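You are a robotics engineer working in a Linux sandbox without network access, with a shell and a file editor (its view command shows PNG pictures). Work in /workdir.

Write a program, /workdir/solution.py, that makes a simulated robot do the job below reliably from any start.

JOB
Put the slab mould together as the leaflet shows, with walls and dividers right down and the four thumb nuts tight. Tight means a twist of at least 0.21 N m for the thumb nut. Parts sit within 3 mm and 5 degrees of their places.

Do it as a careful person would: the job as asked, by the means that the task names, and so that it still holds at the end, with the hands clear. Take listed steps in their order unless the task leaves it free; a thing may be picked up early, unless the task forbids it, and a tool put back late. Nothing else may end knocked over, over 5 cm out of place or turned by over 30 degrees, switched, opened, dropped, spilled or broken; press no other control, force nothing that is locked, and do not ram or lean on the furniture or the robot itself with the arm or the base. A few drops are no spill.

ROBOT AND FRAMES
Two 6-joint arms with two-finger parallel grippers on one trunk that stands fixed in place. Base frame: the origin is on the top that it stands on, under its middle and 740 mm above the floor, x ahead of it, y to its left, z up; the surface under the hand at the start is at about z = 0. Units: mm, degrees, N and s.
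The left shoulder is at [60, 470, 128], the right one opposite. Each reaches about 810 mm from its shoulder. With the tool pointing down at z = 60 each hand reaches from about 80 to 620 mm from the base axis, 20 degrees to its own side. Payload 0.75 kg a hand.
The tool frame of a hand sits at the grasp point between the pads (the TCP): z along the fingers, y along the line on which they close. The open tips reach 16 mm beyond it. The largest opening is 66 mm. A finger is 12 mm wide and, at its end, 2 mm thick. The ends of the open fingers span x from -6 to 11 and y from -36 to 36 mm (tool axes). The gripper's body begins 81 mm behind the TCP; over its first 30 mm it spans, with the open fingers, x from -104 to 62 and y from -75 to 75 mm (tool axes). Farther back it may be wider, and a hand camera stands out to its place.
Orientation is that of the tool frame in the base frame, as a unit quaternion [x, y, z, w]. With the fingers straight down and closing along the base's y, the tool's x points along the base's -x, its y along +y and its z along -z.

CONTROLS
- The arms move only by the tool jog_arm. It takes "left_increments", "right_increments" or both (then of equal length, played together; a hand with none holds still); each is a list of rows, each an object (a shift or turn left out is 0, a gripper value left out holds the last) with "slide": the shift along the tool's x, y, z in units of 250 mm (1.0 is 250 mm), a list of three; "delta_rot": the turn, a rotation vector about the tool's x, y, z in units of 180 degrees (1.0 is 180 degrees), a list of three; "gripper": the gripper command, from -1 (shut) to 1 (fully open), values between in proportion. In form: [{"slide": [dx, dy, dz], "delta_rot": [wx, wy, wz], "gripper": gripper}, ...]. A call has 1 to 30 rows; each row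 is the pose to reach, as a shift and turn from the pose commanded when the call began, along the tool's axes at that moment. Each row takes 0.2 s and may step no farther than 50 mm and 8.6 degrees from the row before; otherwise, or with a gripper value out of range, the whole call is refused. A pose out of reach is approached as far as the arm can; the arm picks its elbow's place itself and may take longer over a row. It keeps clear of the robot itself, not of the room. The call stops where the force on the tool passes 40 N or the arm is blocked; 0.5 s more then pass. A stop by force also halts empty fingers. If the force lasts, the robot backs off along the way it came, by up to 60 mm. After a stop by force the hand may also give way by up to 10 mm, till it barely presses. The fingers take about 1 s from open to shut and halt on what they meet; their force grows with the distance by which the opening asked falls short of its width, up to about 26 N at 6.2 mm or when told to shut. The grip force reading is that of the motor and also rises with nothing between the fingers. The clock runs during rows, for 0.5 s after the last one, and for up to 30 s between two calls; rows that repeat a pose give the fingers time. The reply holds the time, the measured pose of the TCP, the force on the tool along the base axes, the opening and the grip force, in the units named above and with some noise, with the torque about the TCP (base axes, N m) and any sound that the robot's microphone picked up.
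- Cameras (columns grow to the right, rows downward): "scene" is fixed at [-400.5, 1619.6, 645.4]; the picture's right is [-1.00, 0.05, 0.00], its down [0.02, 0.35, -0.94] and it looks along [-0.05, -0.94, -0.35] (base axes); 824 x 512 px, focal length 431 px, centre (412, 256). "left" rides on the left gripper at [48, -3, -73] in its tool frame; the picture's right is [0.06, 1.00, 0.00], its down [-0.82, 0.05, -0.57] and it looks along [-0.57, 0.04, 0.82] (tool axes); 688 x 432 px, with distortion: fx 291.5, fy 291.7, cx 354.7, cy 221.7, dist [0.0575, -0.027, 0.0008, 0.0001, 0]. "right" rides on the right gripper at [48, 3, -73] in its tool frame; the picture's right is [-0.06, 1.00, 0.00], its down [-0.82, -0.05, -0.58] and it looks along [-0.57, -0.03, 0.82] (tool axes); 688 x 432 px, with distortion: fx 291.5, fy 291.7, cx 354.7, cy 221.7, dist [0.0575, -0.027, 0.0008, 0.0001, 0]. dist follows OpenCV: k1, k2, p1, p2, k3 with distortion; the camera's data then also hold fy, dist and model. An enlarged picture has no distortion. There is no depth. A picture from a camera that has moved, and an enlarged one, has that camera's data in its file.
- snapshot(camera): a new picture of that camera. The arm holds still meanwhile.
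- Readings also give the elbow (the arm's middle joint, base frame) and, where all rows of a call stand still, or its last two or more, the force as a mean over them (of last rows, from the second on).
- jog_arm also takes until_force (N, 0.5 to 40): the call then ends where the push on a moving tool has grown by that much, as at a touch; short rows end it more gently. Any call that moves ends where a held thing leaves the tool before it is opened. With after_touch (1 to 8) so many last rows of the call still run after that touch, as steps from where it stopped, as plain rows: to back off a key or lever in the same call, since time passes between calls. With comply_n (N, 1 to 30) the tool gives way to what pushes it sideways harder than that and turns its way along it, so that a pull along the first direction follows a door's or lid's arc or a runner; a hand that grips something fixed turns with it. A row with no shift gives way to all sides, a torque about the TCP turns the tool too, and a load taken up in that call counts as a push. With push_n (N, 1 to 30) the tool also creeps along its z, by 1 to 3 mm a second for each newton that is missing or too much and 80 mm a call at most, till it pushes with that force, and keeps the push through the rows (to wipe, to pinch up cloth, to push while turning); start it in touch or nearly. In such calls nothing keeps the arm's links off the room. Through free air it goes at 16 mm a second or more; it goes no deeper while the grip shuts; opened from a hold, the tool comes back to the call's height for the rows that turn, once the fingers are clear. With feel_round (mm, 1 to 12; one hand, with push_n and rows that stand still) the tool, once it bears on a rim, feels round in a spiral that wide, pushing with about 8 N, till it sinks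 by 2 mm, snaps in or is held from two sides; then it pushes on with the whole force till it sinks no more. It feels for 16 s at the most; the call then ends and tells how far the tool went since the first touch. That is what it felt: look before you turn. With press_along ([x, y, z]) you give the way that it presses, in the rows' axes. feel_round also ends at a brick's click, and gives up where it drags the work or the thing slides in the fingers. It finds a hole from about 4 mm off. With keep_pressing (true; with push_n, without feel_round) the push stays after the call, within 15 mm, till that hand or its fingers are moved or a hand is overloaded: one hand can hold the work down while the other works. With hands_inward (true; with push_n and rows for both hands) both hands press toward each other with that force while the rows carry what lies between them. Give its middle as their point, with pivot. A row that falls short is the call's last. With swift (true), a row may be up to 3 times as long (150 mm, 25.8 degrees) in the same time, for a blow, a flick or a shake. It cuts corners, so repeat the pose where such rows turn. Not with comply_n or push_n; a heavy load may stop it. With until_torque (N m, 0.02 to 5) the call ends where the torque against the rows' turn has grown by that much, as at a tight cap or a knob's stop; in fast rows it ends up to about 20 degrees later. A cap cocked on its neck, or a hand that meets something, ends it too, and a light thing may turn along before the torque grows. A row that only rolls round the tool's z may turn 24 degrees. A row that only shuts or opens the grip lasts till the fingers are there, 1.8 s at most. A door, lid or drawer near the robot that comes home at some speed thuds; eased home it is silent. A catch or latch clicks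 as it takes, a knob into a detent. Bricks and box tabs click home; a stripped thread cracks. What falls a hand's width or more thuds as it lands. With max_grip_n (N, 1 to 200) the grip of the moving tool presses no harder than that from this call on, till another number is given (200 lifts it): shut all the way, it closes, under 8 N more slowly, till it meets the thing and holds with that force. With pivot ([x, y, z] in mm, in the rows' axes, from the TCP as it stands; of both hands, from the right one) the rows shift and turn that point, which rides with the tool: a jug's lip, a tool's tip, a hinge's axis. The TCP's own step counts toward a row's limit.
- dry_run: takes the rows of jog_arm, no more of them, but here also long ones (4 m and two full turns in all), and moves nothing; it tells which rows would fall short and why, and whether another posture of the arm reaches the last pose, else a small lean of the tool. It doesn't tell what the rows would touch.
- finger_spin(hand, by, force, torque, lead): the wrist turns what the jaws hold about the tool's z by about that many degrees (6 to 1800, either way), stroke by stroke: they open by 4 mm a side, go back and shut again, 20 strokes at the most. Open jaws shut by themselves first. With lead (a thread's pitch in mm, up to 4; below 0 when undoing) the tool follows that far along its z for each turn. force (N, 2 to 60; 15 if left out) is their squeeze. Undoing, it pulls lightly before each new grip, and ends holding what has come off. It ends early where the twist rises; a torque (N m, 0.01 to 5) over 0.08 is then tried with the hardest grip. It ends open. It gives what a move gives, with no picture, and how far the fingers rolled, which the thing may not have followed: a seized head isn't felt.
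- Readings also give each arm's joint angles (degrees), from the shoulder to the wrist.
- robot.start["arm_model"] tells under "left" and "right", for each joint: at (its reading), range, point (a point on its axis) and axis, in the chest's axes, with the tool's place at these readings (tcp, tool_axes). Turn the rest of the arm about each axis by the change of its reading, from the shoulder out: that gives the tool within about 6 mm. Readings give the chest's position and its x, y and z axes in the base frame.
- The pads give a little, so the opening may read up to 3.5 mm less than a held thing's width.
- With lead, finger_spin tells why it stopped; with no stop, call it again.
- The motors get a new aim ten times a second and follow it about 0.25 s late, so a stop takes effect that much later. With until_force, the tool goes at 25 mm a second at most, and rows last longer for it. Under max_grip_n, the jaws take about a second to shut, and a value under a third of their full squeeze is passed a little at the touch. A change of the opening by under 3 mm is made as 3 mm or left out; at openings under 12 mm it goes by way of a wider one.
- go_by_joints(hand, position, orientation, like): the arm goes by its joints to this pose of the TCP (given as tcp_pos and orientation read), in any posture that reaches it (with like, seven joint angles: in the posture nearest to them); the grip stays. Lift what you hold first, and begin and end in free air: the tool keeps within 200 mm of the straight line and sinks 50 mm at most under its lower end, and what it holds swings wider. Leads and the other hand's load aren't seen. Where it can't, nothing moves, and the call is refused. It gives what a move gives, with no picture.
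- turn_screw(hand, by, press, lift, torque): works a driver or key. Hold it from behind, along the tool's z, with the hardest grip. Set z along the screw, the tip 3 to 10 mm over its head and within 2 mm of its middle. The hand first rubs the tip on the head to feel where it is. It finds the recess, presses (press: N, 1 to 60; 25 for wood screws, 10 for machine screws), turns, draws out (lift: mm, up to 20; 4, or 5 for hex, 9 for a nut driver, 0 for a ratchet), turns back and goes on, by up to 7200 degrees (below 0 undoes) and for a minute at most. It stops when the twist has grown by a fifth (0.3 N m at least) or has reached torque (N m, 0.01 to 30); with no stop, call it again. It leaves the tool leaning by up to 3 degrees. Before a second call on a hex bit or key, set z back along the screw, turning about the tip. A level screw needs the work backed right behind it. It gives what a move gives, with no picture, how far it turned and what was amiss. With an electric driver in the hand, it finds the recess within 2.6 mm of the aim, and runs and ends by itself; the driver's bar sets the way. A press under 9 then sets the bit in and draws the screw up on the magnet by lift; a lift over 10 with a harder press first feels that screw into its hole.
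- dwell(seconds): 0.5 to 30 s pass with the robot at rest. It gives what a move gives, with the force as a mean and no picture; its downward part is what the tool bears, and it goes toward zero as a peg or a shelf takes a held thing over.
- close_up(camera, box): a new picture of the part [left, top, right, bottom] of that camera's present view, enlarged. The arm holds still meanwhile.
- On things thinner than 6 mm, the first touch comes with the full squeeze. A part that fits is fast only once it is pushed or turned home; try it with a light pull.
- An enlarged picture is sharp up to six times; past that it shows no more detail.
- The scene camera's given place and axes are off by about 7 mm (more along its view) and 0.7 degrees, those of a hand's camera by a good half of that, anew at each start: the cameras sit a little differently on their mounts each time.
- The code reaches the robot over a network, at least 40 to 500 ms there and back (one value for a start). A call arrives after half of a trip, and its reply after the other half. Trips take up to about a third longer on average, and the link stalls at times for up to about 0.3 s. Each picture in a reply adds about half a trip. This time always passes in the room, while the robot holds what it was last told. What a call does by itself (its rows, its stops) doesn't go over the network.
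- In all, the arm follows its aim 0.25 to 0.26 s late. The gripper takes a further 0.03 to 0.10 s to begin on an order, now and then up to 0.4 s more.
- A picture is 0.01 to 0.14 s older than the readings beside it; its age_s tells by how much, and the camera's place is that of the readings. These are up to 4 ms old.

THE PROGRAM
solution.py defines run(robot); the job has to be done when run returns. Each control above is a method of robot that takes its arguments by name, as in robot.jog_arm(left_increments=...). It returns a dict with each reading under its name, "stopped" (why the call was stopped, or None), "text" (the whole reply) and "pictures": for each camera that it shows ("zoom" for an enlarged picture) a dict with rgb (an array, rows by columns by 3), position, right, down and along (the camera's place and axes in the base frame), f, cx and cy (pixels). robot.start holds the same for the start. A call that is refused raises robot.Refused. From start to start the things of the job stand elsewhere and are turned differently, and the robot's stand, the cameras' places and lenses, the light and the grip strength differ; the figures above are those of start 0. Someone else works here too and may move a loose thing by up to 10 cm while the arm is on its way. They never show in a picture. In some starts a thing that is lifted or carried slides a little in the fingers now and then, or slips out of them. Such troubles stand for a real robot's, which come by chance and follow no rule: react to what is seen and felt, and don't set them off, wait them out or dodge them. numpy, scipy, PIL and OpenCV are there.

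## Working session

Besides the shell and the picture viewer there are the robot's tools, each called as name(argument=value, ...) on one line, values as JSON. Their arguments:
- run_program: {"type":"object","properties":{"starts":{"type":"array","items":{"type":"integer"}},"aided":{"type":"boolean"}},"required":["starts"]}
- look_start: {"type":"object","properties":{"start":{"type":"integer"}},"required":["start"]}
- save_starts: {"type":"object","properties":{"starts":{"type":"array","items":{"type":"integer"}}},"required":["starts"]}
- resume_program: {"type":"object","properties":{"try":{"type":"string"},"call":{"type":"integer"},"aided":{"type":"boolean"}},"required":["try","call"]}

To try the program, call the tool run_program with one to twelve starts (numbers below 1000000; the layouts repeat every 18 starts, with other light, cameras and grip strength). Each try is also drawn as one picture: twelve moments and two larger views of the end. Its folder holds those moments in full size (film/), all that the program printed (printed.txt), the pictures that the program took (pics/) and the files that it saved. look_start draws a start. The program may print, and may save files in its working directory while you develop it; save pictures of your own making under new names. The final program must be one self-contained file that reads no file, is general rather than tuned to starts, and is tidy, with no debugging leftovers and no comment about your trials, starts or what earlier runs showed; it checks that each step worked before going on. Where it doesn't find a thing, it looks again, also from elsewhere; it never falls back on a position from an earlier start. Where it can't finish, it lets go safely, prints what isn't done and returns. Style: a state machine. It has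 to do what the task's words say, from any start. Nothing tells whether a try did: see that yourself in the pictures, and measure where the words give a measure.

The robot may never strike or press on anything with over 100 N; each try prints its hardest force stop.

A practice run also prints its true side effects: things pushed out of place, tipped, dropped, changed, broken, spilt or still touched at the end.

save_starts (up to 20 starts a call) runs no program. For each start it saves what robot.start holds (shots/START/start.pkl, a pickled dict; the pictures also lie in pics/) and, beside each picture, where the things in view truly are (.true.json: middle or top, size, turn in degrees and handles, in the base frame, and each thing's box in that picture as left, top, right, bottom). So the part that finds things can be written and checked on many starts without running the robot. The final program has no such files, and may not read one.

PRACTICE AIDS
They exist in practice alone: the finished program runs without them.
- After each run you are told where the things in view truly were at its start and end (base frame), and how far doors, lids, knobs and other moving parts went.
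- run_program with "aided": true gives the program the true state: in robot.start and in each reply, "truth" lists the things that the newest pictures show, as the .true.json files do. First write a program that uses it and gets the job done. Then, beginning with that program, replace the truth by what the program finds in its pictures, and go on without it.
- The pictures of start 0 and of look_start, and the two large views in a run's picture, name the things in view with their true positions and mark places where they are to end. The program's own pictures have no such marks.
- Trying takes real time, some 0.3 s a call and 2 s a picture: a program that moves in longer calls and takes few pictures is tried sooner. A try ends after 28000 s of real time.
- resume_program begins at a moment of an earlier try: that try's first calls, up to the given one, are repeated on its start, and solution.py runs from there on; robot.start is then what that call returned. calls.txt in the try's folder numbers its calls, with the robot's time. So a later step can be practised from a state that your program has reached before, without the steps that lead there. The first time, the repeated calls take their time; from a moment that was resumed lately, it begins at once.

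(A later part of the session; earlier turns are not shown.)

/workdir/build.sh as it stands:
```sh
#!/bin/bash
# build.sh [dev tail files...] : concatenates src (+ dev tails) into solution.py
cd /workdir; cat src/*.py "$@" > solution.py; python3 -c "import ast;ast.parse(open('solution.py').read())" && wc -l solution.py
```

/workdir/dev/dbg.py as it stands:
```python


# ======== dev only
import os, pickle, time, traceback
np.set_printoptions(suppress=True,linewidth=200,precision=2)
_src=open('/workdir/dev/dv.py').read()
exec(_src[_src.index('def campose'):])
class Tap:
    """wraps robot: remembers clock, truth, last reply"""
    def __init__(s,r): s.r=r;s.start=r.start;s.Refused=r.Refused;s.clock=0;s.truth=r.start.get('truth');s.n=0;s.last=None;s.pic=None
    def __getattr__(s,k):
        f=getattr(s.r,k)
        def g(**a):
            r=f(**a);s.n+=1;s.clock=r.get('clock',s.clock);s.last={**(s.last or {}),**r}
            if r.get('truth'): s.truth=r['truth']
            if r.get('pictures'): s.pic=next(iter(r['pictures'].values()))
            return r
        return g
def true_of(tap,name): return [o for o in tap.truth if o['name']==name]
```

```bash
cd /workdir && cat src/k_job.py src/i_place.py
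```

```text
# ---------------------------------------------------------------------------- the job

PATIENCE = 8


class Job:
    """The state machine: each state is a method that does one step and returns the next state."""

    def __init__(self, robot):
        self.room, self.troubles = Room(robot), (Trouble, robot.Refused, np.linalg.LinAlgError)
        self.mould = self.origin = self.stands = None
        self.arm = self.slot = self.placement = self.yard = self.nut = self.hint = self.pending = None
        self.setbacks, self.drags, self.given_up = Counter(), 0, []

    def run(self):
        state = self.look_round
        while state:
            try:
                state = state()
            except self.troubles as trouble:
                print(f"Setback in {state.__name__}: {trouble}.")
                state = self.recover(state, trouble)

    # ------------------------------------------------------------------------ setbacks

    def recover(self, state, trouble):
        """The state with which to go on after a setback."""
        self.setbacks[self.slot] += 1
        slipped = isinstance(trouble, Slipped)
        if slipped and self.arm and self.arm.load:
            self.hint, self.arm.load = self.arm.pose[:3, 3], None
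        if self.setbacks[self.slot] > PATIENCE:
            return self.finish if self.setbacks[self.slot] > 2 * PATIENCE else self.give_up
        if isinstance(trouble, MouldMoved) and state != self.find_mould:
            self.pending = self.carry if self.arm and self.arm.load else state
            return self.find_mould
        if self.slot is None or state in (self.find_mould, self.find_stand) and not slipped:
            return state
        return self.recover_nut(state, trouble) if self.slot.shape is NUT else self.recover_plate(state, trouble)

    def patiently(self, effort, state):
        """Counts an effort against the present part; gives the state unless that was one too many."""
        self.setbacks[self.slot] += effort
        return state if self.setbacks[self.slot] <= PATIENCE else self.give_up

    def recover_plate(self, state, trouble):
        if self.arm.load:
            return self.carry
        if state in (self.release_plate, self.check_plate, self.retake_plate):
            self.placement.stations = None
            return self.check_plate
        if isinstance(trouble, Slipped):
            if state != self.pick_plate and self.placement.over_slot():
                return self.release_plate
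            self.stands[self.arm].take_back(self.slot.shape)
        return self.find_stand if isinstance(trouble, Lost) else self.pick_plate

    def recover_nut(self, state, trouble):
        if self.arm.load:
            return self.carry if state in (self.carry, self.start_nut) else self.put_nut_back
        if state in (self.find_nut, self.turn_nut, self.pick_nut, self.carry) or isinstance(trouble, NutGone):
            return self.find_nut
        return self.check_nut

    def find_mould(self):
        for arm in self.room.arms:
            self.room.travel(arm, arm.park)
        self.mould.search(self.room, next(arm for arm in self.room.arms if not arm.load))
        if self.placement:
            self.placement.stations = None
        return self.pending

    def find_stand(self):
        self.stands[self.arm].search(self.room, self.arm)
        return self.pick_plate

    def put_nut_back(self):
        self.room.put_back(self.arm)
        return self.find_nut

    def give_up(self):
        """Lets go of the part in hand; the other nuts can still go on without one nut, but not without a plate."""
        self.given_up.append(self.slot)
        for arm in self.room.arms:
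            if arm.load:
                self.room.put_back(arm)
            else:
                arm.grip(min(arm.opening + 18, FULL_OPENING))
        return self.choose if self.slot and self.slot.shape is NUT else self.finish

    # ------------------------------------------------------------------------ the base

    def look_round(self):
        self.origin, stands = survey(self.room)
        self.mould = Mould(self.origin)
        self.stands = {arm: Stand(frame) for arm, frame in stands.items()}
        return self.position_base

    def position_base(self):
        """Draws the base a little by one of its studs if it lies too far off or too near the mast."""
        obstacles = [(stand.body.pose, (62, 116)) for stand in self.stands.values()]
        obstacles.append((self.room.leaflet @ pose(100 * X), (100, 215)))
        plan = plan_drag(self.room, self.mould.pose, self.origin, obstacles)
        if plan is None or self.drags >= 2 or self.setbacks[None] >= 4:
            return self.choose
        self.mould.drag(self.room, *plan)
        self.drags += 1
        return self.position_base

    def choose(self):
        """Takes the next part in the leaflet's order, and the arm that will set it in."""
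        self.hint = None
        for pair in PLATE_STEPS:
            slots = [slot for slot in pair if slot not in self.mould.parts]
            if slots:
                shape = slots[0].shape
                arms = [arm for arm in self.room.arms if self.stands[arm].holds(shape)]
                order = min((slots, slots[::-1]), key=lambda order: sum(
                    plan_plate(self.room, arm, self.stands[arm].pose_of(shape), slot, self.mould)[0]
                    for arm, slot in zip(arms, order)))
                self.arm, self.slot = arms[0], order[0]
                return self.pick_plate
        slots = [slot for slot in NUT_SLOTS if slot not in [*self.mould.parts, *self.given_up]]
        if not slots:
            return self.finish
        self.arm = self.room.arms[len(slots) % 2]
        studs = {slot: apply(self.mould.pose, slot.pose[:3, 3]) for slot in slots}
        self.slot = min(slots, key=lambda slot: stud_cost(self.arm, studs[slot]) - stud_cost(self.arm.partner, studs[slot]))
        return self.find_nut

    # ------------------------------------------------------------------------ walls and dividers

    def pick_plate(self):
        room, arm, shape, stand = self.room, self.arm, self.slot.shape, self.stands[self.arm]
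        plate = stand.pose_of(shape)
        grip, turn = self.plan_grip(plate)
        yaw = heading(-(plate @ inv(grip))[:3, 0]) + (0, 30, -30)[self.setbacks[self.slot] % 3]
        room.face(arm, plate[:3, 3] + 25 * Z, yaw, 66, 220, off_axis=16)
        plate = stand.locate(arm.look(), shape, 14)
        room.travel(arm, raised(plate @ inv(grip), 50), FULL_OPENING)
        pinch_plate(arm, shape, stand.locate(arm.look(), shape, 5), grip)
        stand.give(shape)
        self.placement = Placement(room, self.mould, arm, self.slot, turn)
        room.rise(arm)
        return self.carry

    def plan_grip(self, plate):
        cost, load, turn = plan_plate(self.room, self.arm, plate, self.slot, self.mould)
        if not np.isfinite(cost):
            raise Trouble(f"the {self.slot.shape.name} or its place is out of reach")
        return load.grip, turn

    def carry(self):
        self.placement.bring()
        return self.start_nut if self.slot.shape is NUT else self.insert_plate

    def insert_plate(self):
        for _ in range(3):
            self.placement.aim()
            if self.placement.enter() and self.placement.lower():
                return self.release_plate
        raise Trouble(f"the {self.slot.shape.name} does not go in")

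    def release_plate(self):
        self.placement.let_go()
        return self.check_plate

    def check_plate(self):
        if not self.placement.seated() and not self.placement.seated():
            return self.patiently(2, self.retake_plate)
        self.mould.add(self.slot, self.placement.part)
        return self.choose

    def retake_plate(self):
        """Takes hold of a plate that stands in the mould but is not down, to set it in anew."""
        placement = self.placement
        plate = self.mould.pose @ placement.part.pose
        _, load, _ = plan_plate(self.room, self.arm, plate, self.slot, self.mould, [placement.turn])
        if load is None:
            raise Trouble(f"the {self.slot.shape.name} is out of reach")
        self.room.travel(self.arm, raised(plate @ inv(load.grip), 50))
        pinch_plate(self.arm, self.slot.shape, plate, load.grip)
        return self.carry

    # ------------------------------------------------------------------------ nuts

    def find_nut(self):
        self.yard = NutYard(self.room, self.mould, self.arm, self.stands[self.arm])
        self.nut = self.yard.search(self.hint)
        if self.nut is None:
            print(f"The {self.arm.side} hand finds no nut.")
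            return self.patiently(4, self.find_nut)
        return self.take_nut

    def take_nut(self):
        self.hint = self.nut[:3, 3]
        return self.turn_nut if tilt_of(self.nut) else self.pick_nut

    def turn_nut(self):
        self.hint = self.yard.turn(self.nut)
        self.nut = self.yard.examine(self.hint)
        return self.patiently(0.5, self.take_nut)

    def pick_nut(self):
        self.yard.pick(self.nut)
        self.placement = NutPlacement(self.room, self.mould, self.arm, self.slot)
        return self.carry

    def start_nut(self):
        for _ in range(3):
            self.placement.aim()
            if self.placement.enter():
                self.placement.catch_thread()
                return self.turn_down
        raise Trouble("the nut does not go onto its stud")

    def turn_down(self):
        stiff = self.placement.stroke()
        return self.tighten_nut if stiff or self.placement.turned > 2300 else self.regrip_nut

    def regrip_nut(self):
        if self.placement.turned > 3000:
            raise Trouble("the nut does not get tight")
        self.placement.regrip()
        return self.turn_down

    def tighten_nut(self):
        if self.placement.rolled > self.placement.sweep - 25:
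            self.placement.regrip()
        self.placement.tighten()
        return self.check_nut if self.placement.twist > TWIST_NEEDED else self.patiently(0.5, self.regrip_nut)

    def check_nut(self):
        """A nut is done if it was felt to be tight and is seen to be down; else the hand goes back to it."""
        placement = self.placement
        height = placement.inspect()
        if height < 1.5 and placement.twist > TWIST_NEEDED:
            placement.part.pose = placement.part.seat = self.slot.pose
            self.mould.parts[self.slot] = placement.part
            return self.choose
        placement.come_back(max(height, 0))
        return self.patiently(1, self.regrip_nut)

    # ------------------------------------------------------------------------ the end

    def finish(self):
        """Takes the hands away and tells what is not done."""
        for arm in self.room.arms:
            with suppress(*self.troubles):
                self.room.travel(arm, arm.park)
        done = self.mould.parts if self.mould else {}
        missing = Counter(slot.shape.name for slot in itertools.chain(*PLATE_STEPS, NUT_SLOTS) if slot not in done)
        if missing:
            print("Not done:", ", ".join(f"{count} x {name}" for name, count in missing.items()))
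        else:
            print("The mould is together and its four nuts are tight.")


def run(robot):
    Job(robot).run()


# ---------------------------------------------------------------------------- setting a part in

OUTWARD = {SIDE_WALL: 0.5, END_WALL: 0.4}


class Placement:
    """One hand sets a part into its slot while the other hand watches."""

    least_support = CONFIRMED - 0.04

    def __init__(self, room, mould, arm, slot, turn):
        self.room, self.mould, self.arm, self.slot, self.turn = room, mould, arm, slot, turn
        self.watcher, self.part, self.stations = arm.partner, Body(slot.pose, slot.shape), None
        self.half_height, self.lever, self.measured = slot.shape.size[2] / 2, max(slot.half_span, 8), False

    @property
    def foot(self):
        """The middle of the part's foot in the tool frame."""
        return apply(self.arm.load.grip, -Z * self.half_height)

    def hand_for(self, level, outward=0.0):
        """The hand's pose that holds the part over its place with its foot at this level."""
        goal = at_height(self.mould.target(self.slot), level + self.half_height) @ pose(-Y * outward)
        return self.mould.pose @ goal @ self.turn @ inv(self.arm.load.grip)

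    def miss(self):
        """Per end of the part: how far it is along and across its place, and its level."""
        target = self.mould.target(self.slot)
        ends = self.slot.ends(self.part.pose @ self.turn)
        return np.c_[((ends - self.slot.ends(target)) @ target[:3, :3])[:, :2], ends[:, 2]]

    def plan_watch(self):
        hands = [self.hand_for(level) for level in (self.slot.entries[0] + 8, self.slot.pose[2, 3] - self.half_height)]
        hands.append(self.room.aloft(self.arm, hands[0]))
        self.stations = watch_poses(self.room, self.arm, self.mould, self.slot, hands)

    def views(self, count):
        """Pictures from the watcher's two stations (or the one where it is), in the mould's frame."""
        views = []
        if not self.stations:
            self.stations = watch_poses(self.room, self.arm, self.mould, self.slot, [self.arm.pose])
        for index in range(count):
            if index:
                self.stations.reverse()
            if norm(difference(self.watcher.pose, self.stations[0])) > 15:
                self.room.travel(self.watcher, self.stations[0])
            self.expect()
            corners = self.slot.shape.corners(10)
            points = [apply(self.part.pose, corners), apply(self.slot.pose, corners + np.sign(corners) * (8, 40, 0))]
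            views.append(self.watcher.look(apply(self.mould.pose, np.vstack(points)), most=3.5))
            self.mould.register(views[-1], [self.part, self.hand()])
        self.expect()
        return views

    def expect(self):
        if self.arm.load:
            self.part.pose = inv(self.mould.pose) @ self.arm.pose @ self.arm.load.grip

    def hand(self):
        return self.arm.blocker(inv(self.mould.pose) @ self.arm.pose)

    def locate(self, count):
        """Fits the part to fresh views, ever farther from where it is expected; tells whether it was seen."""
        views, expected = self.views(count), self.part.pose
        pinch = apply(inv(self.mould.pose) @ self.arm.pose, PINCH) if self.arm.load else expected[:3, 3]
        across = 1.5 if count > 1 or not self.measured else 0.4
        for slide, swing in ((2, 1), (5, 4), (10, 12)):
            spread = spread_of(expected, (slide, across, slide), (across / 2, swing, across / 2), pinch, expected[:3, :3])
            self.support = self.mould.measure(views, self.part, spread, 3 * slide + 2 * swing, [self.hand()])
            if self.support > self.least_support:
                return True
            self.part.pose = expected
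        return False

    def observe(self, count):
        """Measures where the part is in the mould, and by that how it lies in the fingers."""
        arm, shape = self.arm, self.slot.shape
        if arm.load and not arm.holds(shape):
            raise Slipped(f"the {shape.name} is no longer between the fingers")
        if not self.locate(count) and not self.locate(2):
            raise Lost(f"the {shape.name} is not seen where it should be")
        self.measured = True
        if arm.load:
            arm.load.grip = inv(arm.pose) @ self.mould.pose @ self.part.pose
        return self.miss()

    def bring(self):
        """Carries the part over its place and measures it there."""
        self.plan_watch()
        try:
            self.room.travel(self.watcher, self.stations[0], FULL_OPENING)
        except Blocked:
            self.room.travel(self.watcher, self.watcher.park, FULL_OPENING)
        self.room.travel(self.arm, self.room.aloft(self.arm, self.hand_for(self.slot.entries[0] + 12)))
        self.observe(1)

    def aim(self):
        """Holds the part a little above its entry, measures it from two sides and lines it up."""
        arm, level = self.arm, self.slot.entries[0]
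        for attempt in range(6):
            hover = arm.before_dip(self.hand_for(level), self.foot, 9)
            way = difference(hover @ pose(self.foot), arm.pose @ pose(self.foot))
            slack = 1 if attempt < 3 else 1.9
            if attempt and max(norm(way[:2]) / 3, way[2] / 3.5, -way[2] / 5, norm(way[3:5]) / 1.2) < slack:
                return arm.steer(self.hand_for(level), self.foot, self.lever)
            arm.line(*([raised(arm.pose, way[2])] if way[2] > 4 else []), hover, step=5)
            arm.relax()
            self.observe(2)
        raise Trouble(f"the {self.slot.shape.name} cannot be lined up")

    def sink(self, level):
        """Presses the part lightly past this level, wiggling it if it catches; tells whether both ends went in."""
        arm = self.arm
        for depth, radius in ((6, 0), (7, 1.5), (8, 2.5)):
            arm.line(self.hand_for(level - depth), step=2.5, free=False)
            if radius:
                arm.wiggle(apply(arm.pose, self.foot), radius, self.lever)
            miss = self.observe(1)
            if abs(miss[:, :2]).max() > 5.5:
                return False
            if miss[:, 2].max() < level - 3:
                return True
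        return False

    def enter(self):
        """Lowers the part into its grooves or onto its studs; tells whether it went in."""
        self.arm.dip(self.hand_for(self.slot.entries[0] - 2), self.foot)
        return all(self.sink(level) for level in self.slot.entries)

    def lower(self):
        """Makes sure that both ends follow, then lowers the part to the floor; tells whether it is down."""
        arm, outward = self.arm, OUTWARD.get(self.slot.shape, 0)
        if not self.sink(self.slot.entries[-1] - 7):
            return False
        for push, slack in ((1.5, 1.2), (4, 2), (5, 2.5), (8, 3)):
            arm.line(self.hand_for(FLOOR - push, outward), step=5, free=False, until_force=TOUCH)
            if push > 4:
                arm.wiggle(apply(arm.pose, self.foot), 1.0, self.lever)
            if self.observe(1)[:, 2].max() < FLOOR + slack:
                return True
        return False

    def over_slot(self):
        """Whether the part was last seen right over or in its place."""
        return self.measured and abs(self.miss()[:, :2]).max() < 8

    def let_go(self):
        """Opens the fingers and draws the hand up."""
        arm = self.arm
        arm.grip(self.slot.shape.size[1] + 16)
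        arm.load, self.part.pose = None, self.mould.target(self.slot) @ self.turn
        arm.line(self.room.aloft(arm, raised(arm.pose, 25)))

    def seated(self):
        """Measures the part that stands by itself; tells whether it is in its place and right down."""
        miss = self.observe(2)
        return abs(miss[:, :2]).max() < 2.8 and abs(miss[:, 2].mean() - FLOOR) < 1.5 and miss[:, 2].max() < FLOOR + 2.5
```

```bash
cd /workdir && ./build.sh dev/dbg.py dev/d_log.py dev/p_fault.py
```

```text
2588 solution.py
```

run_program(starts=[1010,1012,1016,2005,2016,3006,3013,4000,4009], aided=true)

```text
start 1010: the program ran to its end; ended at 667 s after 351 calls; force stops 0; side effects: none; picture: runs/025_start1010/film.png
truly, at the start (base frame, mm): mould base middle [248.0, -26.0, 41.0], turned -173.0 degrees; side wall middle [278.0, 330.0, 37.0], turned 169.0 degrees; end wall middle [269.0, 280.0, 37.0], turned 169.0 degrees; long divider middle [260.0, 237.0, 43.0], turned 169.0 degrees; short divider middle [253.0, 198.0, 43.0], turned 169.0 degrees; side wall middle [283.0, -325.0, 37.0], turned 0.0 degrees; end wall middle [283.0, -274.0, 37.0], turned 0.0 degrees; long divider middle [283.0, -230.0, 43.0], turned 0.0 degrees; short divider middle [283.0, -190.0, 43.0], turned 0.0 degrees; thumb nut middle [245.0, 405.0, 21.0], turned 45.0 degrees; thumb nut middle [322.0, 377.0, 21.0], turned 79.0 degrees; thumb nut middle [330.0, -378.0, 21.0], turned 67.0 degrees; plate stand middle [283.0, -281.0, 13.0], turned -90.0 degrees; plate stand middle [270.0, 287.0, 13.0], turned -101.0 degrees; slab mould leaflet middle [542.0, -31.0, 133.0], turned -89.0 degrees; face cloth middle [261.0, -557.0, 20.0], its own corners [[281.0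, -484.0, 5.0], [205.0, -546.0, 3.0], [239.0, -701.0, 3.0], [358.0, -496.0, 5.0]], 35% lying open
truly, at the end (base frame, mm): mould base middle [248.0, -26.0, 41.0], turned -173.0 degrees; side wall middle [239.0, 49.0, 45.0], turned -173.0 degrees; end wall middle [146.0, -38.0, 45.0], turned -83.0 degrees; long divider middle [247.0, -2.0, 51.0], turned 7.0 degrees; short divider middle [253.0, 197.0, 43.0], turned 169.0 degrees; side wall middle [258.0, -101.0, 45.0], turned 7.0 degrees; end wall middle [352.0, -12.0, 45.0], turned 97.0 degrees; long divider middle [328.0, -235.0, 43.0], turned 0.0 degrees; short divider middle [282.0, -194.0, 43.0], turned 0.0 degrees; thumb nut middle [246.0, 404.0, 21.0], turned 45.0 degrees; thumb nut middle [249.0, -381.0, 21.0], turned 90.0 degrees; thumb nut middle [322.0, 377.0, 21.0], turned 79.0 degrees; thumb nut middle [330.0, -380.0, 21.0], turned 67.0 degrees; plate stand middle [283.0, -283.0, 13.0], turned -90.0 degrees; plate stand middle [270.0, 286.0, 13.0], turned -101.0 degrees; face cloth middle [261.0, -557.0, 20.0], its own corners [[281.0, -484.0, 5.0], [205.0, -546.0, 3.0], [239.0, -701.0, 3.0], [358.0, -496.0, 5.0]], 35% lying open
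Not done: 1 x long divider, 2 x short divider, 4 x thumb nut

start 1012: the program ran to its end; ended at 1698 s after 1043 calls; force stops 1, the hardest at 40 N; side effects: none; picture: runs/025_start1012/film.png
truly, at the start (base frame, mm): mould base middle [288.0, 29.0, 41.0], turned -165.0 degrees; side wall middle [336.0, 351.0, 37.0], turned 177.0 degrees; end wall middle [333.0, 300.0, 37.0], turned 177.0 degrees; long divider middle [331.0, 256.0, 43.0], turned 177.0 degrees; short divider middle [329.0, 216.0, 43.0], turned 177.0 degrees; side wall middle [330.0, -312.0, 37.0], turned 0.0 degrees; end wall middle [330.0, -261.0, 37.0], turned 0.0 degrees; long divider middle [330.0, -217.0, 43.0], turned 0.0 degrees; short divider middle [330.0, -177.0, 43.0], turned 0.0 degrees; thumb nut middle [315.0, 439.0, 14.0], turned 164.0 degrees; thumb nut middle [296.0, -366.0, 21.0], turned 90.0 degrees; thumb nut middle [372.0, 403.0, 21.0], turned 87.0 degrees; thumb nut middle [369.0, -382.0, 21.0], turned -172.0 degrees; plate stand middle [334.0, 307.0, 13.0], turned -93.0 degrees; plate stand middle [330.0, -268.0, 13.0], turned -90.0 degrees; slab mould leaflet middle [589.0, 32.0, 133.0], turned -89.0 degrees
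truly, at the end (base frame, mm): mould base middle [276.0, 101.0, 41.0], turned 178.0 degrees; side wall middle [278.0, 177.0, 45.0], turned 178.0 degrees; end wall middle [379.0, 97.0, 45.0], turned 88.0 degrees; long divider middle [277.0, 124.0, 51.0], turned -2.0 degrees; short divider middle [309.0, 100.0, 51.0], turned -92.0 degrees; side wall middle [273.0, 26.0, 45.0], turned -2.0 degrees; end wall middle [172.0, 105.0, 45.0], turned -92.0 degrees; long divider middle [275.0, 78.0, 51.0], turned 178.0 degrees; short divider middle [324.0, -172.0, 43.0], turned -177.0 degrees; thumb nut middle [315.0, 439.0, 14.0], turned 164.0 degrees; thumb nut middle [292.0, -366.0, 21.0], turned 93.0 degrees; thumb nut middle [372.0, 405.0, 21.0], turned 88.0 degrees; thumb nut middle [365.0, -378.0, 21.0], turned -169.0 degrees; plate stand middle [334.0, 309.0, 13.0], turned -92.0 degrees; plate stand middle [319.0, -267.0, 13.0], turned -87.0 degrees; face cloth middle [311.0, -557.0, 20.0], its own corners [[331.0, -484.0, 5.0], [255.0, -546.0, 3.0], [289.0, -701.0, 3.0], [408.0, -496.0, 5.0]], 35% lying open
Not done: 1 x short divider, 4 x thumb nut

start 1016: the program ran to its end; ended at 578 s after 359 calls; force stops 0; side effects: none; picture: runs/025_start1016/film.png
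truly, at the start (base frame, mm): mould base middle [276.0, 23.0, 41.0], turned -163.0 degrees; side wall middle [317.0, 344.0, 37.0], turned 167.0 degrees; end wall middle [306.0, 294.0, 37.0], turned 167.0 degrees; long divider middle [296.0, 251.0, 43.0], turned 167.0 degrees; short divider middle [288.0, 212.0, 43.0], turned 167.0 degrees; side wall middle [330.0, -312.0, 37.0], turned 0.0 degrees; end wall middle [330.0, -261.0, 37.0], turned 0.0 degrees; long divider middle [330.0, -217.0, 43.0], turned 0.0 degrees; short divider middle [330.0, -177.0, 43.0], turned 0.0 degrees; thumb nut middle [272.0, 415.0, 21.0], turned 78.0 degrees; thumb nut middle [271.0, -358.0, 21.0], turned -145.0 degrees; thumb nut middle [372.0, 378.0, 21.0], turned -45.0 degrees; thumb nut middle [383.0, -373.0, 21.0], turned 92.0 degrees; plate stand middle [307.0, 301.0, 13.0], turned -103.0 degrees; plate stand middle [330.0, -268.0, 13.0], turned -90.0 degrees; slab mould leaflet middle [595.0, -28.0, 133.0], turned -90.0 degrees
truly, at the end (base frame, mm): mould base middle [257.0, 25.0, 41.0], turned -169.0 degrees; side wall middle [243.0, 100.0, 45.0], turned -169.0 degrees; end wall middle [359.0, 46.0, 45.0], turned 101.0 degrees; long divider middle [253.0, 49.0, 51.0], turned 11.0 degrees; short divider middle [288.0, 217.0, 43.0], turned 167.0 degrees; side wall middle [272.0, -49.0, 45.0], turned 12.0 degrees; end wall middle [156.0, 6.0, 45.0], turned -79.0 degrees; long divider middle [342.0, -216.0, 43.0], turned 0.0 degrees; short divider middle [330.0, -172.0, 43.0], turned 0.0 degrees; thumb nut middle [273.0, 420.0, 21.0], turned 78.0 degrees; thumb nut middle [271.0, -355.0, 21.0], turned -145.0 degrees; thumb nut middle [373.0, 383.0, 21.0], turned -45.0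 degrees; thumb nut middle [383.0, -370.0, 21.0], turned 92.0 degrees; plate stand middle [308.0, 305.0, 13.0], turned -103.0 degrees; plate stand middle [330.0, -264.0, 13.0], turned -90.0 degrees; face cloth middle [311.0, -557.0, 20.0], its own corners [[330.0, -484.0, 5.0], [255.0, -546.0, 3.0], [289.0, -701.0, 3.0], [407.0, -496.0, 5.0]], 35% lying open
Not done: 1 x long divider, 2 x short divider, 4 x thumb nut

start 2005: the program ran to its end; ended at 878 s after 507 calls; force stops 0; side effects: none; picture: runs/025_start2005/film.png
truly, at the start (base frame, mm): mould base middle [250.0, 19.0, 41.0], turned 16.0 degrees; side wall middle [245.0, 337.0, 37.0], turned -173.0 degrees; end wall middle [251.0, 287.0, 37.0], turned -173.0 degrees; long divider middle [256.0, 243.0, 43.0], turned -173.0 degrees; short divider middle [261.0, 203.0, 43.0], turned -173.0 degrees; side wall middle [280.0, -312.0, 37.0], turned 0.0 degrees; end wall middle [280.0, -261.0, 37.0], turned 0.0 degrees; long divider middle [280.0, -217.0, 43.0], turned 0.0 degrees; short divider middle [280.0, -177.0, 43.0], turned 0.0 degrees; thumb nut middle [244.0, 375.0, 21.0], turned -156.0 degrees; thumb nut middle [262.0, -371.0, 21.0], turned 66.0 degrees; thumb nut middle [312.0, 408.0, 14.0], turned -82.0 degrees; thumb nut middle [314.0, -366.0, 21.0], turned 90.0 degrees; plate stand middle [280.0, -268.0, 13.0], turned -90.0 degrees; slab mould leaflet middle [531.0, 69.0, 133.0], turned -89.0 degrees; plate stand middle [250.0, 294.0, 13.0], turned -83.0 degrees
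truly, at the end (base frame, mm): mould base middle [265.0, 7.0, 41.0], turned 8.0 degrees; side wall middle [254.0, 82.0, 45.0], turned -172.0 degrees; end wall middle [368.0, 21.0, 45.0], turned 98.0 degrees; long divider middle [261.0, 30.0, 51.0], turned 8.0 degrees; short divider middle [297.0, 12.0, 51.0], turned -81.0 degrees; side wall middle [276.0, -68.0, 45.0], turned 8.0 degrees; end wall middle [162.0, -8.0, 45.0], turned -82.0 degrees; long divider middle [268.0, -16.0, 51.0], turned -172.0 degrees; short divider middle [280.0, -177.0, 43.0], turned 0.0 degrees; thumb nut middle [244.0, 376.0, 21.0], turned -156.0 degrees; thumb nut middle [262.0, -372.0, 21.0], turned 66.0 degrees; thumb nut middle [312.0, 408.0, 14.0], turned -82.0 degrees; thumb nut middle [314.0, -367.0, 21.0], turned 90.0 degrees; plate stand middle [250.0, 295.0, 13.0], turned -83.0 degrees; plate stand middle [280.0, -269.0, 13.0], turned -90.0 degrees; face cloth middle [261.0, -557.0, 20.0], its own corners [[281.0, -484.0, 5.0], [205.0, -546.0, 3.0], [239.0, -701.0, 3.0], [358.0, -496.0, 5.0]], 35% lying open
Not done: 1 x short divider, 4 x thumb nut

start 2016: the program ran to its end; ended at 904 s after 543 calls; force stops 0; side effects: none; picture: runs/025_start2016/film.png
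truly, at the start (base frame, mm): mould base middle [304.0, 51.0, 41.0], turned 166.0 degrees; side wall middle [331.0, 419.0, 37.0], turned 174.0 degrees; end wall middle [326.0, 368.0, 37.0], turned 174.0 degrees; long divider middle [321.0, 324.0, 43.0], turned 174.0 degrees; short divider middle [317.0, 285.0, 43.0], turned 174.0 degrees; side wall middle [330.0, -262.0, 37.0], turned 0.0 degrees; end wall middle [330.0, -211.0, 37.0], turned 0.0 degrees; long divider middle [330.0, -167.0, 43.0], turned 0.0 degrees; short divider middle [330.0, -127.0, 43.0], turned 0.0 degrees; thumb nut middle [296.0, -316.0, 21.0], turned 90.0 degrees; thumb nut middle [413.0, 456.0, 14.0], turned 82.0 degrees; thumb nut middle [360.0, -330.0, 21.0], turned -160.0 degrees; plate stand middle [330.0, -218.0, 13.0], turned -90.0 degrees; plate stand middle [326.0, 375.0, 13.0], turned -96.0 degrees; slab mould leaflet middle [594.0, 16.0, 133.0], turned -88.0 degrees
truly, at the end (base frame, mm): mould base middle [304.0, 52.0, 41.0], turned 166.0 degrees; side wall middle [322.0, 126.0, 45.0], turned 166.0 degrees; end wall middle [405.0, 28.0, 45.0], turned 76.0 degrees; long divider middle [310.0, 75.0, 51.0], turned -14.0 degrees; short divider middle [337.0, 44.0, 51.0], turned 76.0 degrees; side wall middle [286.0, -22.0, 45.0], turned -14.0 degrees; end wall middle [204.0, 77.0, 45.0], turned -104.0 degrees; long divider middle [299.0, 30.0, 51.0], turned 166.0 degrees; short divider middle [342.0, -148.0, 28.0], turned 1.0 degrees; thumb nut middle [296.0, -316.0, 21.0], turned 90.0 degrees; thumb nut middle [360.0, -330.0, 21.0], turned -161.0 degrees; plate stand middle [326.0, 376.0, 13.0], turned -96.0 degrees; face cloth middle [311.0, -507.0, 20.0], its own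 corners [[331.0, -434.0, 5.0], [255.0, -496.0, 3.0], [289.0, -651.0, 3.0], [408.0, -446.0, 5.0]], 35% lying open; plate stand middle [330.0, -218.0, 13.0], turned -90.0 degrees
Not done: 1 x short divider, 4 x thumb nut

start 3006: the program ran to its end; ended at 383 s after 216 calls; force stops 0; side effects: none; picture: runs/025_start3006/film.png
truly, at the start (base frame, mm): mould base middle [304.0, 51.0, 41.0], turned 166.0 degrees; side wall middle [331.0, 419.0, 37.0], turned 174.0 degrees; end wall middle [326.0, 368.0, 37.0], turned 174.0 degrees; long divider middle [321.0, 324.0, 43.0], turned 174.0 degrees; short divider middle [317.0, 285.0, 43.0], turned 174.0 degrees; side wall middle [330.0, -262.0, 37.0], turned 0.0 degrees; end wall middle [330.0, -211.0, 37.0], turned 0.0 degrees; long divider middle [330.0, -167.0, 43.0], turned 0.0 degrees; short divider middle [330.0, -127.0, 43.0], turned 0.0 degrees; thumb nut middle [226.0, 464.0, 9.0], turned 49.0 degrees; thumb nut middle [296.0, -316.0, 21.0], turned 90.0 degrees; thumb nut middle [413.0, 456.0, 14.0], turned 82.0 degrees; thumb nut middle [360.0, -330.0, 21.0], turned -160.0 degrees; plate stand middle [326.0, 375.0, 13.0], turned -96.0 degrees; plate stand middle [330.0, -218.0, 13.0], turned -90.0 degrees; slab mould leaflet middle [594.0, 16.0, 133.0], turned -88.0 degrees
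truly, at the end (base frame, mm): mould base middle [304.0, 51.0, 41.0], turned 166.0 degrees; side wall middle [322.0, 125.0, 45.0], turned 166.0 degrees; end wall middle [351.0, 373.0, 32.0], turned 165.0 degrees; long divider middle [321.0, 321.0, 43.0], turned 174.0 degrees; short divider middle [317.0, 285.0, 43.0], turned 174.0 degrees; side wall middle [287.0, -22.0, 45.0], turned -14.0 degrees; end wall middle [330.0, -212.0, 37.0], turned 0.0 degrees; long divider middle [330.0, -168.0, 43.0], turned 0.0 degrees; short divider middle [330.0, -128.0, 43.0], turned 0.0 degrees; thumb nut middle [226.0, 464.0, 9.0], turned 49.0 degrees; thumb nut middle [296.0, -317.0, 21.0], turned 90.0 degrees; thumb nut middle [413.0, 456.0, 14.0], turned 82.0 degrees; thumb nut middle [360.0, -331.0, 21.0], turned -160.0 degrees; plate stand middle [326.0, 375.0, 13.0], turned -96.0 degrees; face cloth middle [311.0, -507.0, 20.0], its own corners [[331.0, -434.0, 5.0], [255.0, -496.0, 3.0], [289.0, -651.0, 3.0], [408.0, -446.0, 5.0]], 35% lying open; plate stand middle [330.0, -219.0, 13.0], turned -90.0 degrees
Not done: 2 x end wall, 2 x long divider, 2 x short divider, 4 x thumb nut

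start 3013: the program ran to its end; ended at 583 s after 270 calls; force stops 0; side effects: none; picture: runs/025_start3013/film.png
truly, at the start (base frame, mm): mould base middle [250.0, 19.0, 41.0], turned 16.0 degrees; side wall middle [245.0, 337.0, 37.0], turned -173.0 degrees; end wall middle [251.0, 286.0, 37.0], turned -173.0 degrees; long divider middle [256.0, 243.0, 43.0], turned -173.0 degrees; short divider middle [261.0, 203.0, 43.0], turned -173.0 degrees; side wall middle [280.0, -312.0, 37.0], turned 0.0 degrees; end wall middle [280.0, -261.0, 37.0], turned 0.0 degrees; long divider middle [280.0, -217.0, 43.0], turned 0.0 degrees; short divider middle [280.0, -177.0, 43.0], turned 0.0 degrees; thumb nut middle [244.0, 375.0, 21.0], turned -156.0 degrees; thumb nut middle [312.0, 412.0, 14.0], turned -83.0 degrees; thumb nut middle [314.0, -366.0, 21.0], turned 90.0 degrees; plate stand middle [280.0, -268.0, 13.0], turned -90.0 degrees; slab mould leaflet middle [531.0, 68.0, 133.0], turned -89.0 degrees; plate stand middle [250.0, 293.0, 13.0], turned -83.0 degrees; face cloth middle [261.0, -557.0, 20.0], its own corners [[280.0, -484.0, 5.0], [205.0, -546.0, 3.0], [239.0, -701.0, 3.0], [357.0, -496.0, 5.0]], 35% lying open
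truly, at the end (base frame, mm): mould base middle [261.0, 10.0, 41.0], turned 11.0 degrees; side wall middle [247.0, 85.0, 45.0], turned -169.0 degrees; end wall middle [362.0, 29.0, 45.0], turned 100.0 degrees; long divider middle [256.0, 243.0, 43.0], turned -173.0 degrees; short divider middle [261.0, 203.0, 43.0], turned -173.0 degrees; side wall middle [274.0, -64.0, 45.0], turned 10.0 degrees; end wall middle [280.0, -262.0, 37.0], turned 0.0 degrees; long divider middle [280.0, -218.0, 43.0], turned 0.0 degrees; short divider middle [280.0, -178.0, 43.0], turned 0.0 degrees; thumb nut middle [244.0, 376.0, 21.0], turned -156.0 degrees; thumb nut middle [262.0, -372.0, 21.0], turned 66.0 degrees; thumb nut middle [312.0, 412.0, 14.0], turned -83.0 degrees; thumb nut middle [314.0, -367.0, 21.0], turned 90.0 degrees; plate stand middle [250.0, 294.0, 13.0], turned -83.0 degrees; plate stand middle [280.0, -269.0, 13.0], turned -90.0 degrees; face cloth middle [261.0, -557.0, 20.0], its own corners [[280.0, -484.0, 5.0], [205.0, -546.0, 3.0], [239.0, -701.0, 3.0], [357.0, -496.0, 5.0]], 35% lying open
Not done: 1 x end wall, 2 x long divider, 2 x short divider, 4 x thumb nut

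start 4000: the program ran to its end; ended at 2109 s after 1160 calls; force stops 0; side effects: none; picture: runs/025_start4000/film.png
truly, at the start (base frame, mm): mould base middle [288.0, 29.0, 41.0], turned -165.0 degrees; side wall middle [336.0, 351.0, 37.0], turned 177.0 degrees; end wall middle [333.0, 300.0, 37.0], turned 177.0 degrees; long divider middle [331.0, 256.0, 43.0], turned 177.0 degrees; short divider middle [329.0, 216.0, 43.0], turned 177.0 degrees; side wall middle [330.0, -312.0, 37.0], turned 0.0 degrees; end wall middle [330.0, -261.0, 37.0], turned 0.0 degrees; long divider middle [330.0, -217.0, 43.0], turned 0.0 degrees; short divider middle [330.0, -177.0, 43.0], turned 0.0 degrees; thumb nut middle [315.0, 439.0, 14.0], turned 164.0 degrees; thumb nut middle [296.0, -366.0, 21.0], turned 90.0 degrees; thumb nut middle [372.0, 403.0, 21.0], turned 87.0 degrees; thumb nut middle [369.0, -382.0, 21.0], turned -172.0 degrees; plate stand middle [334.0, 307.0, 13.0], turned -93.0 degrees; plate stand middle [330.0, -268.0, 13.0], turned -90.0 degrees; slab mould leaflet middle [589.0, 32.0, 133.0], turned -89.0 degrees
truly, at the end (base frame, mm): mould base middle [259.0, 16.0, 41.0], turned -171.0 degrees; side wall middle [248.0, 91.0, 45.0], turned -171.0 degrees; end wall middle [362.0, 31.0, 45.0], turned 99.0 degrees; long divider middle [256.0, 39.0, 51.0], turned 8.0 degrees; short divider middle [293.0, 20.0, 51.0], turned -81.0 degrees; side wall middle [271.0, -59.0, 45.0], turned 9.0 degrees; end wall middle [157.0, 1.0, 45.0], turned -81.0 degrees; long divider middle [264.0, -7.0, 51.0], turned -172.0 degrees; short divider middle [227.0, 11.0, 51.0], turned 99.0 degrees; thumb nut middle [130.0, 72.0, 79.0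], turned -119.0 degrees; thumb nut middle [388.0, -41.0, 79.0], turned -155.0 degrees; thumb nut middle [365.0, 109.0, 79.0], turned -168.0 degrees; thumb nut middle [153.0, -77.0, 79.0], turned 31.0 degrees; plate stand middle [334.0, 307.0, 13.0], turned -93.0 degrees; plate stand middle [330.0, -268.0, 13.0], turned -90.0 degrees; face cloth middle [311.0, -557.0, 20.0], its own corners [[331.0, -484.0, 5.0], [255.0, -546.0, 3.0], [289.0, -701.0, 3.0], [408.0, -496.0, 5.0]], 35% lying open
The mould is together and its four nuts are tight.

start 4009: the program ran to its end; ended at 1977 s after 1134 calls; force stops 0; side effects: none; picture: runs/025_start4009/film.png
truly, at the start (base frame, mm): mould base middle [308.0, 14.0, 41.0], turned -94.0 degrees; side wall middle [327.0, 342.0, 37.0], turned 176.0 degrees; end wall middle [323.0, 291.0, 37.0], turned 176.0 degrees; long divider middle [320.0, 248.0, 43.0], turned 176.0 degrees; short divider middle [317.0, 208.0, 43.0], turned 176.0 degrees; side wall middle [335.0, -317.0, 37.0], turned -1.0 degrees; end wall middle [335.0, -266.0, 37.0], turned -1.0 degrees; long divider middle [336.0, -222.0, 43.0], turned -1.0 degrees; short divider middle [336.0, -182.0, 43.0], turned -1.0 degrees; thumb nut middle [300.0, 442.0, 14.0], turned -179.0 degrees; thumb nut middle [224.0, -367.0, 9.0], turned 164.0 degrees; thumb nut middle [365.0, 394.0, 21.0], turned 86.0 degrees; thumb nut middle [368.0, -371.0, 21.0], turned 89.0 degrees; plate stand middle [335.0, -273.0, 13.0], turned -91.0 degrees; slab mould leaflet middle [575.0, 21.0, 133.0], turned -83.0 degrees; plate stand middle [324.0, 298.0, 13.0], turned -94.0 degrees
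truly, at the end (base frame, mm): mould base middle [306.0, 14.0, 41.0], turned -94.0 degrees; side wall middle [381.0, 9.0, 45.0], turned 86.0 degrees; end wall middle [314.0, 118.0, 45.0], turned 176.0 degrees; long divider middle [329.0, 13.0, 51.0], turned 86.0 degrees; short divider middle [308.0, 48.0, 51.0], turned 176.0 degrees; side wall middle [230.0, 21.0, 45.0], turned -94.0 degrees; end wall middle [299.0, -89.0, 45.0], turned -4.0 degrees; long divider middle [283.0, 17.0, 51.0], turned 86.0 degrees; short divider middle [304.0, -18.0, 51.0], turned -4.0 degrees; thumb nut middle [239.0, 139.0, 79.0], turned 89.0 degrees; thumb nut middle [221.0, -99.0, 79.0], turned -82.0 degrees; thumb nut middle [390.0, 127.0, 79.0], turned -165.0 degrees; thumb nut middle [372.0, -110.0, 79.0], turned -96.0 degrees; plate stand middle [324.0, 297.0, 13.0], turned -94.0 degrees; plate stand middle [335.0, -274.0, 13.0], turned -91.0 degrees; face cloth middle [311.0, -557.0, 20.0], its own corners [[331.0, -484.0, 5.0], [255.0, -546.0, 3.0], [289.0, -701.0, 3.0], [408.0, -496.0, 5.0]], 35% lying open
The mould is together and its four nuts are tight.
```

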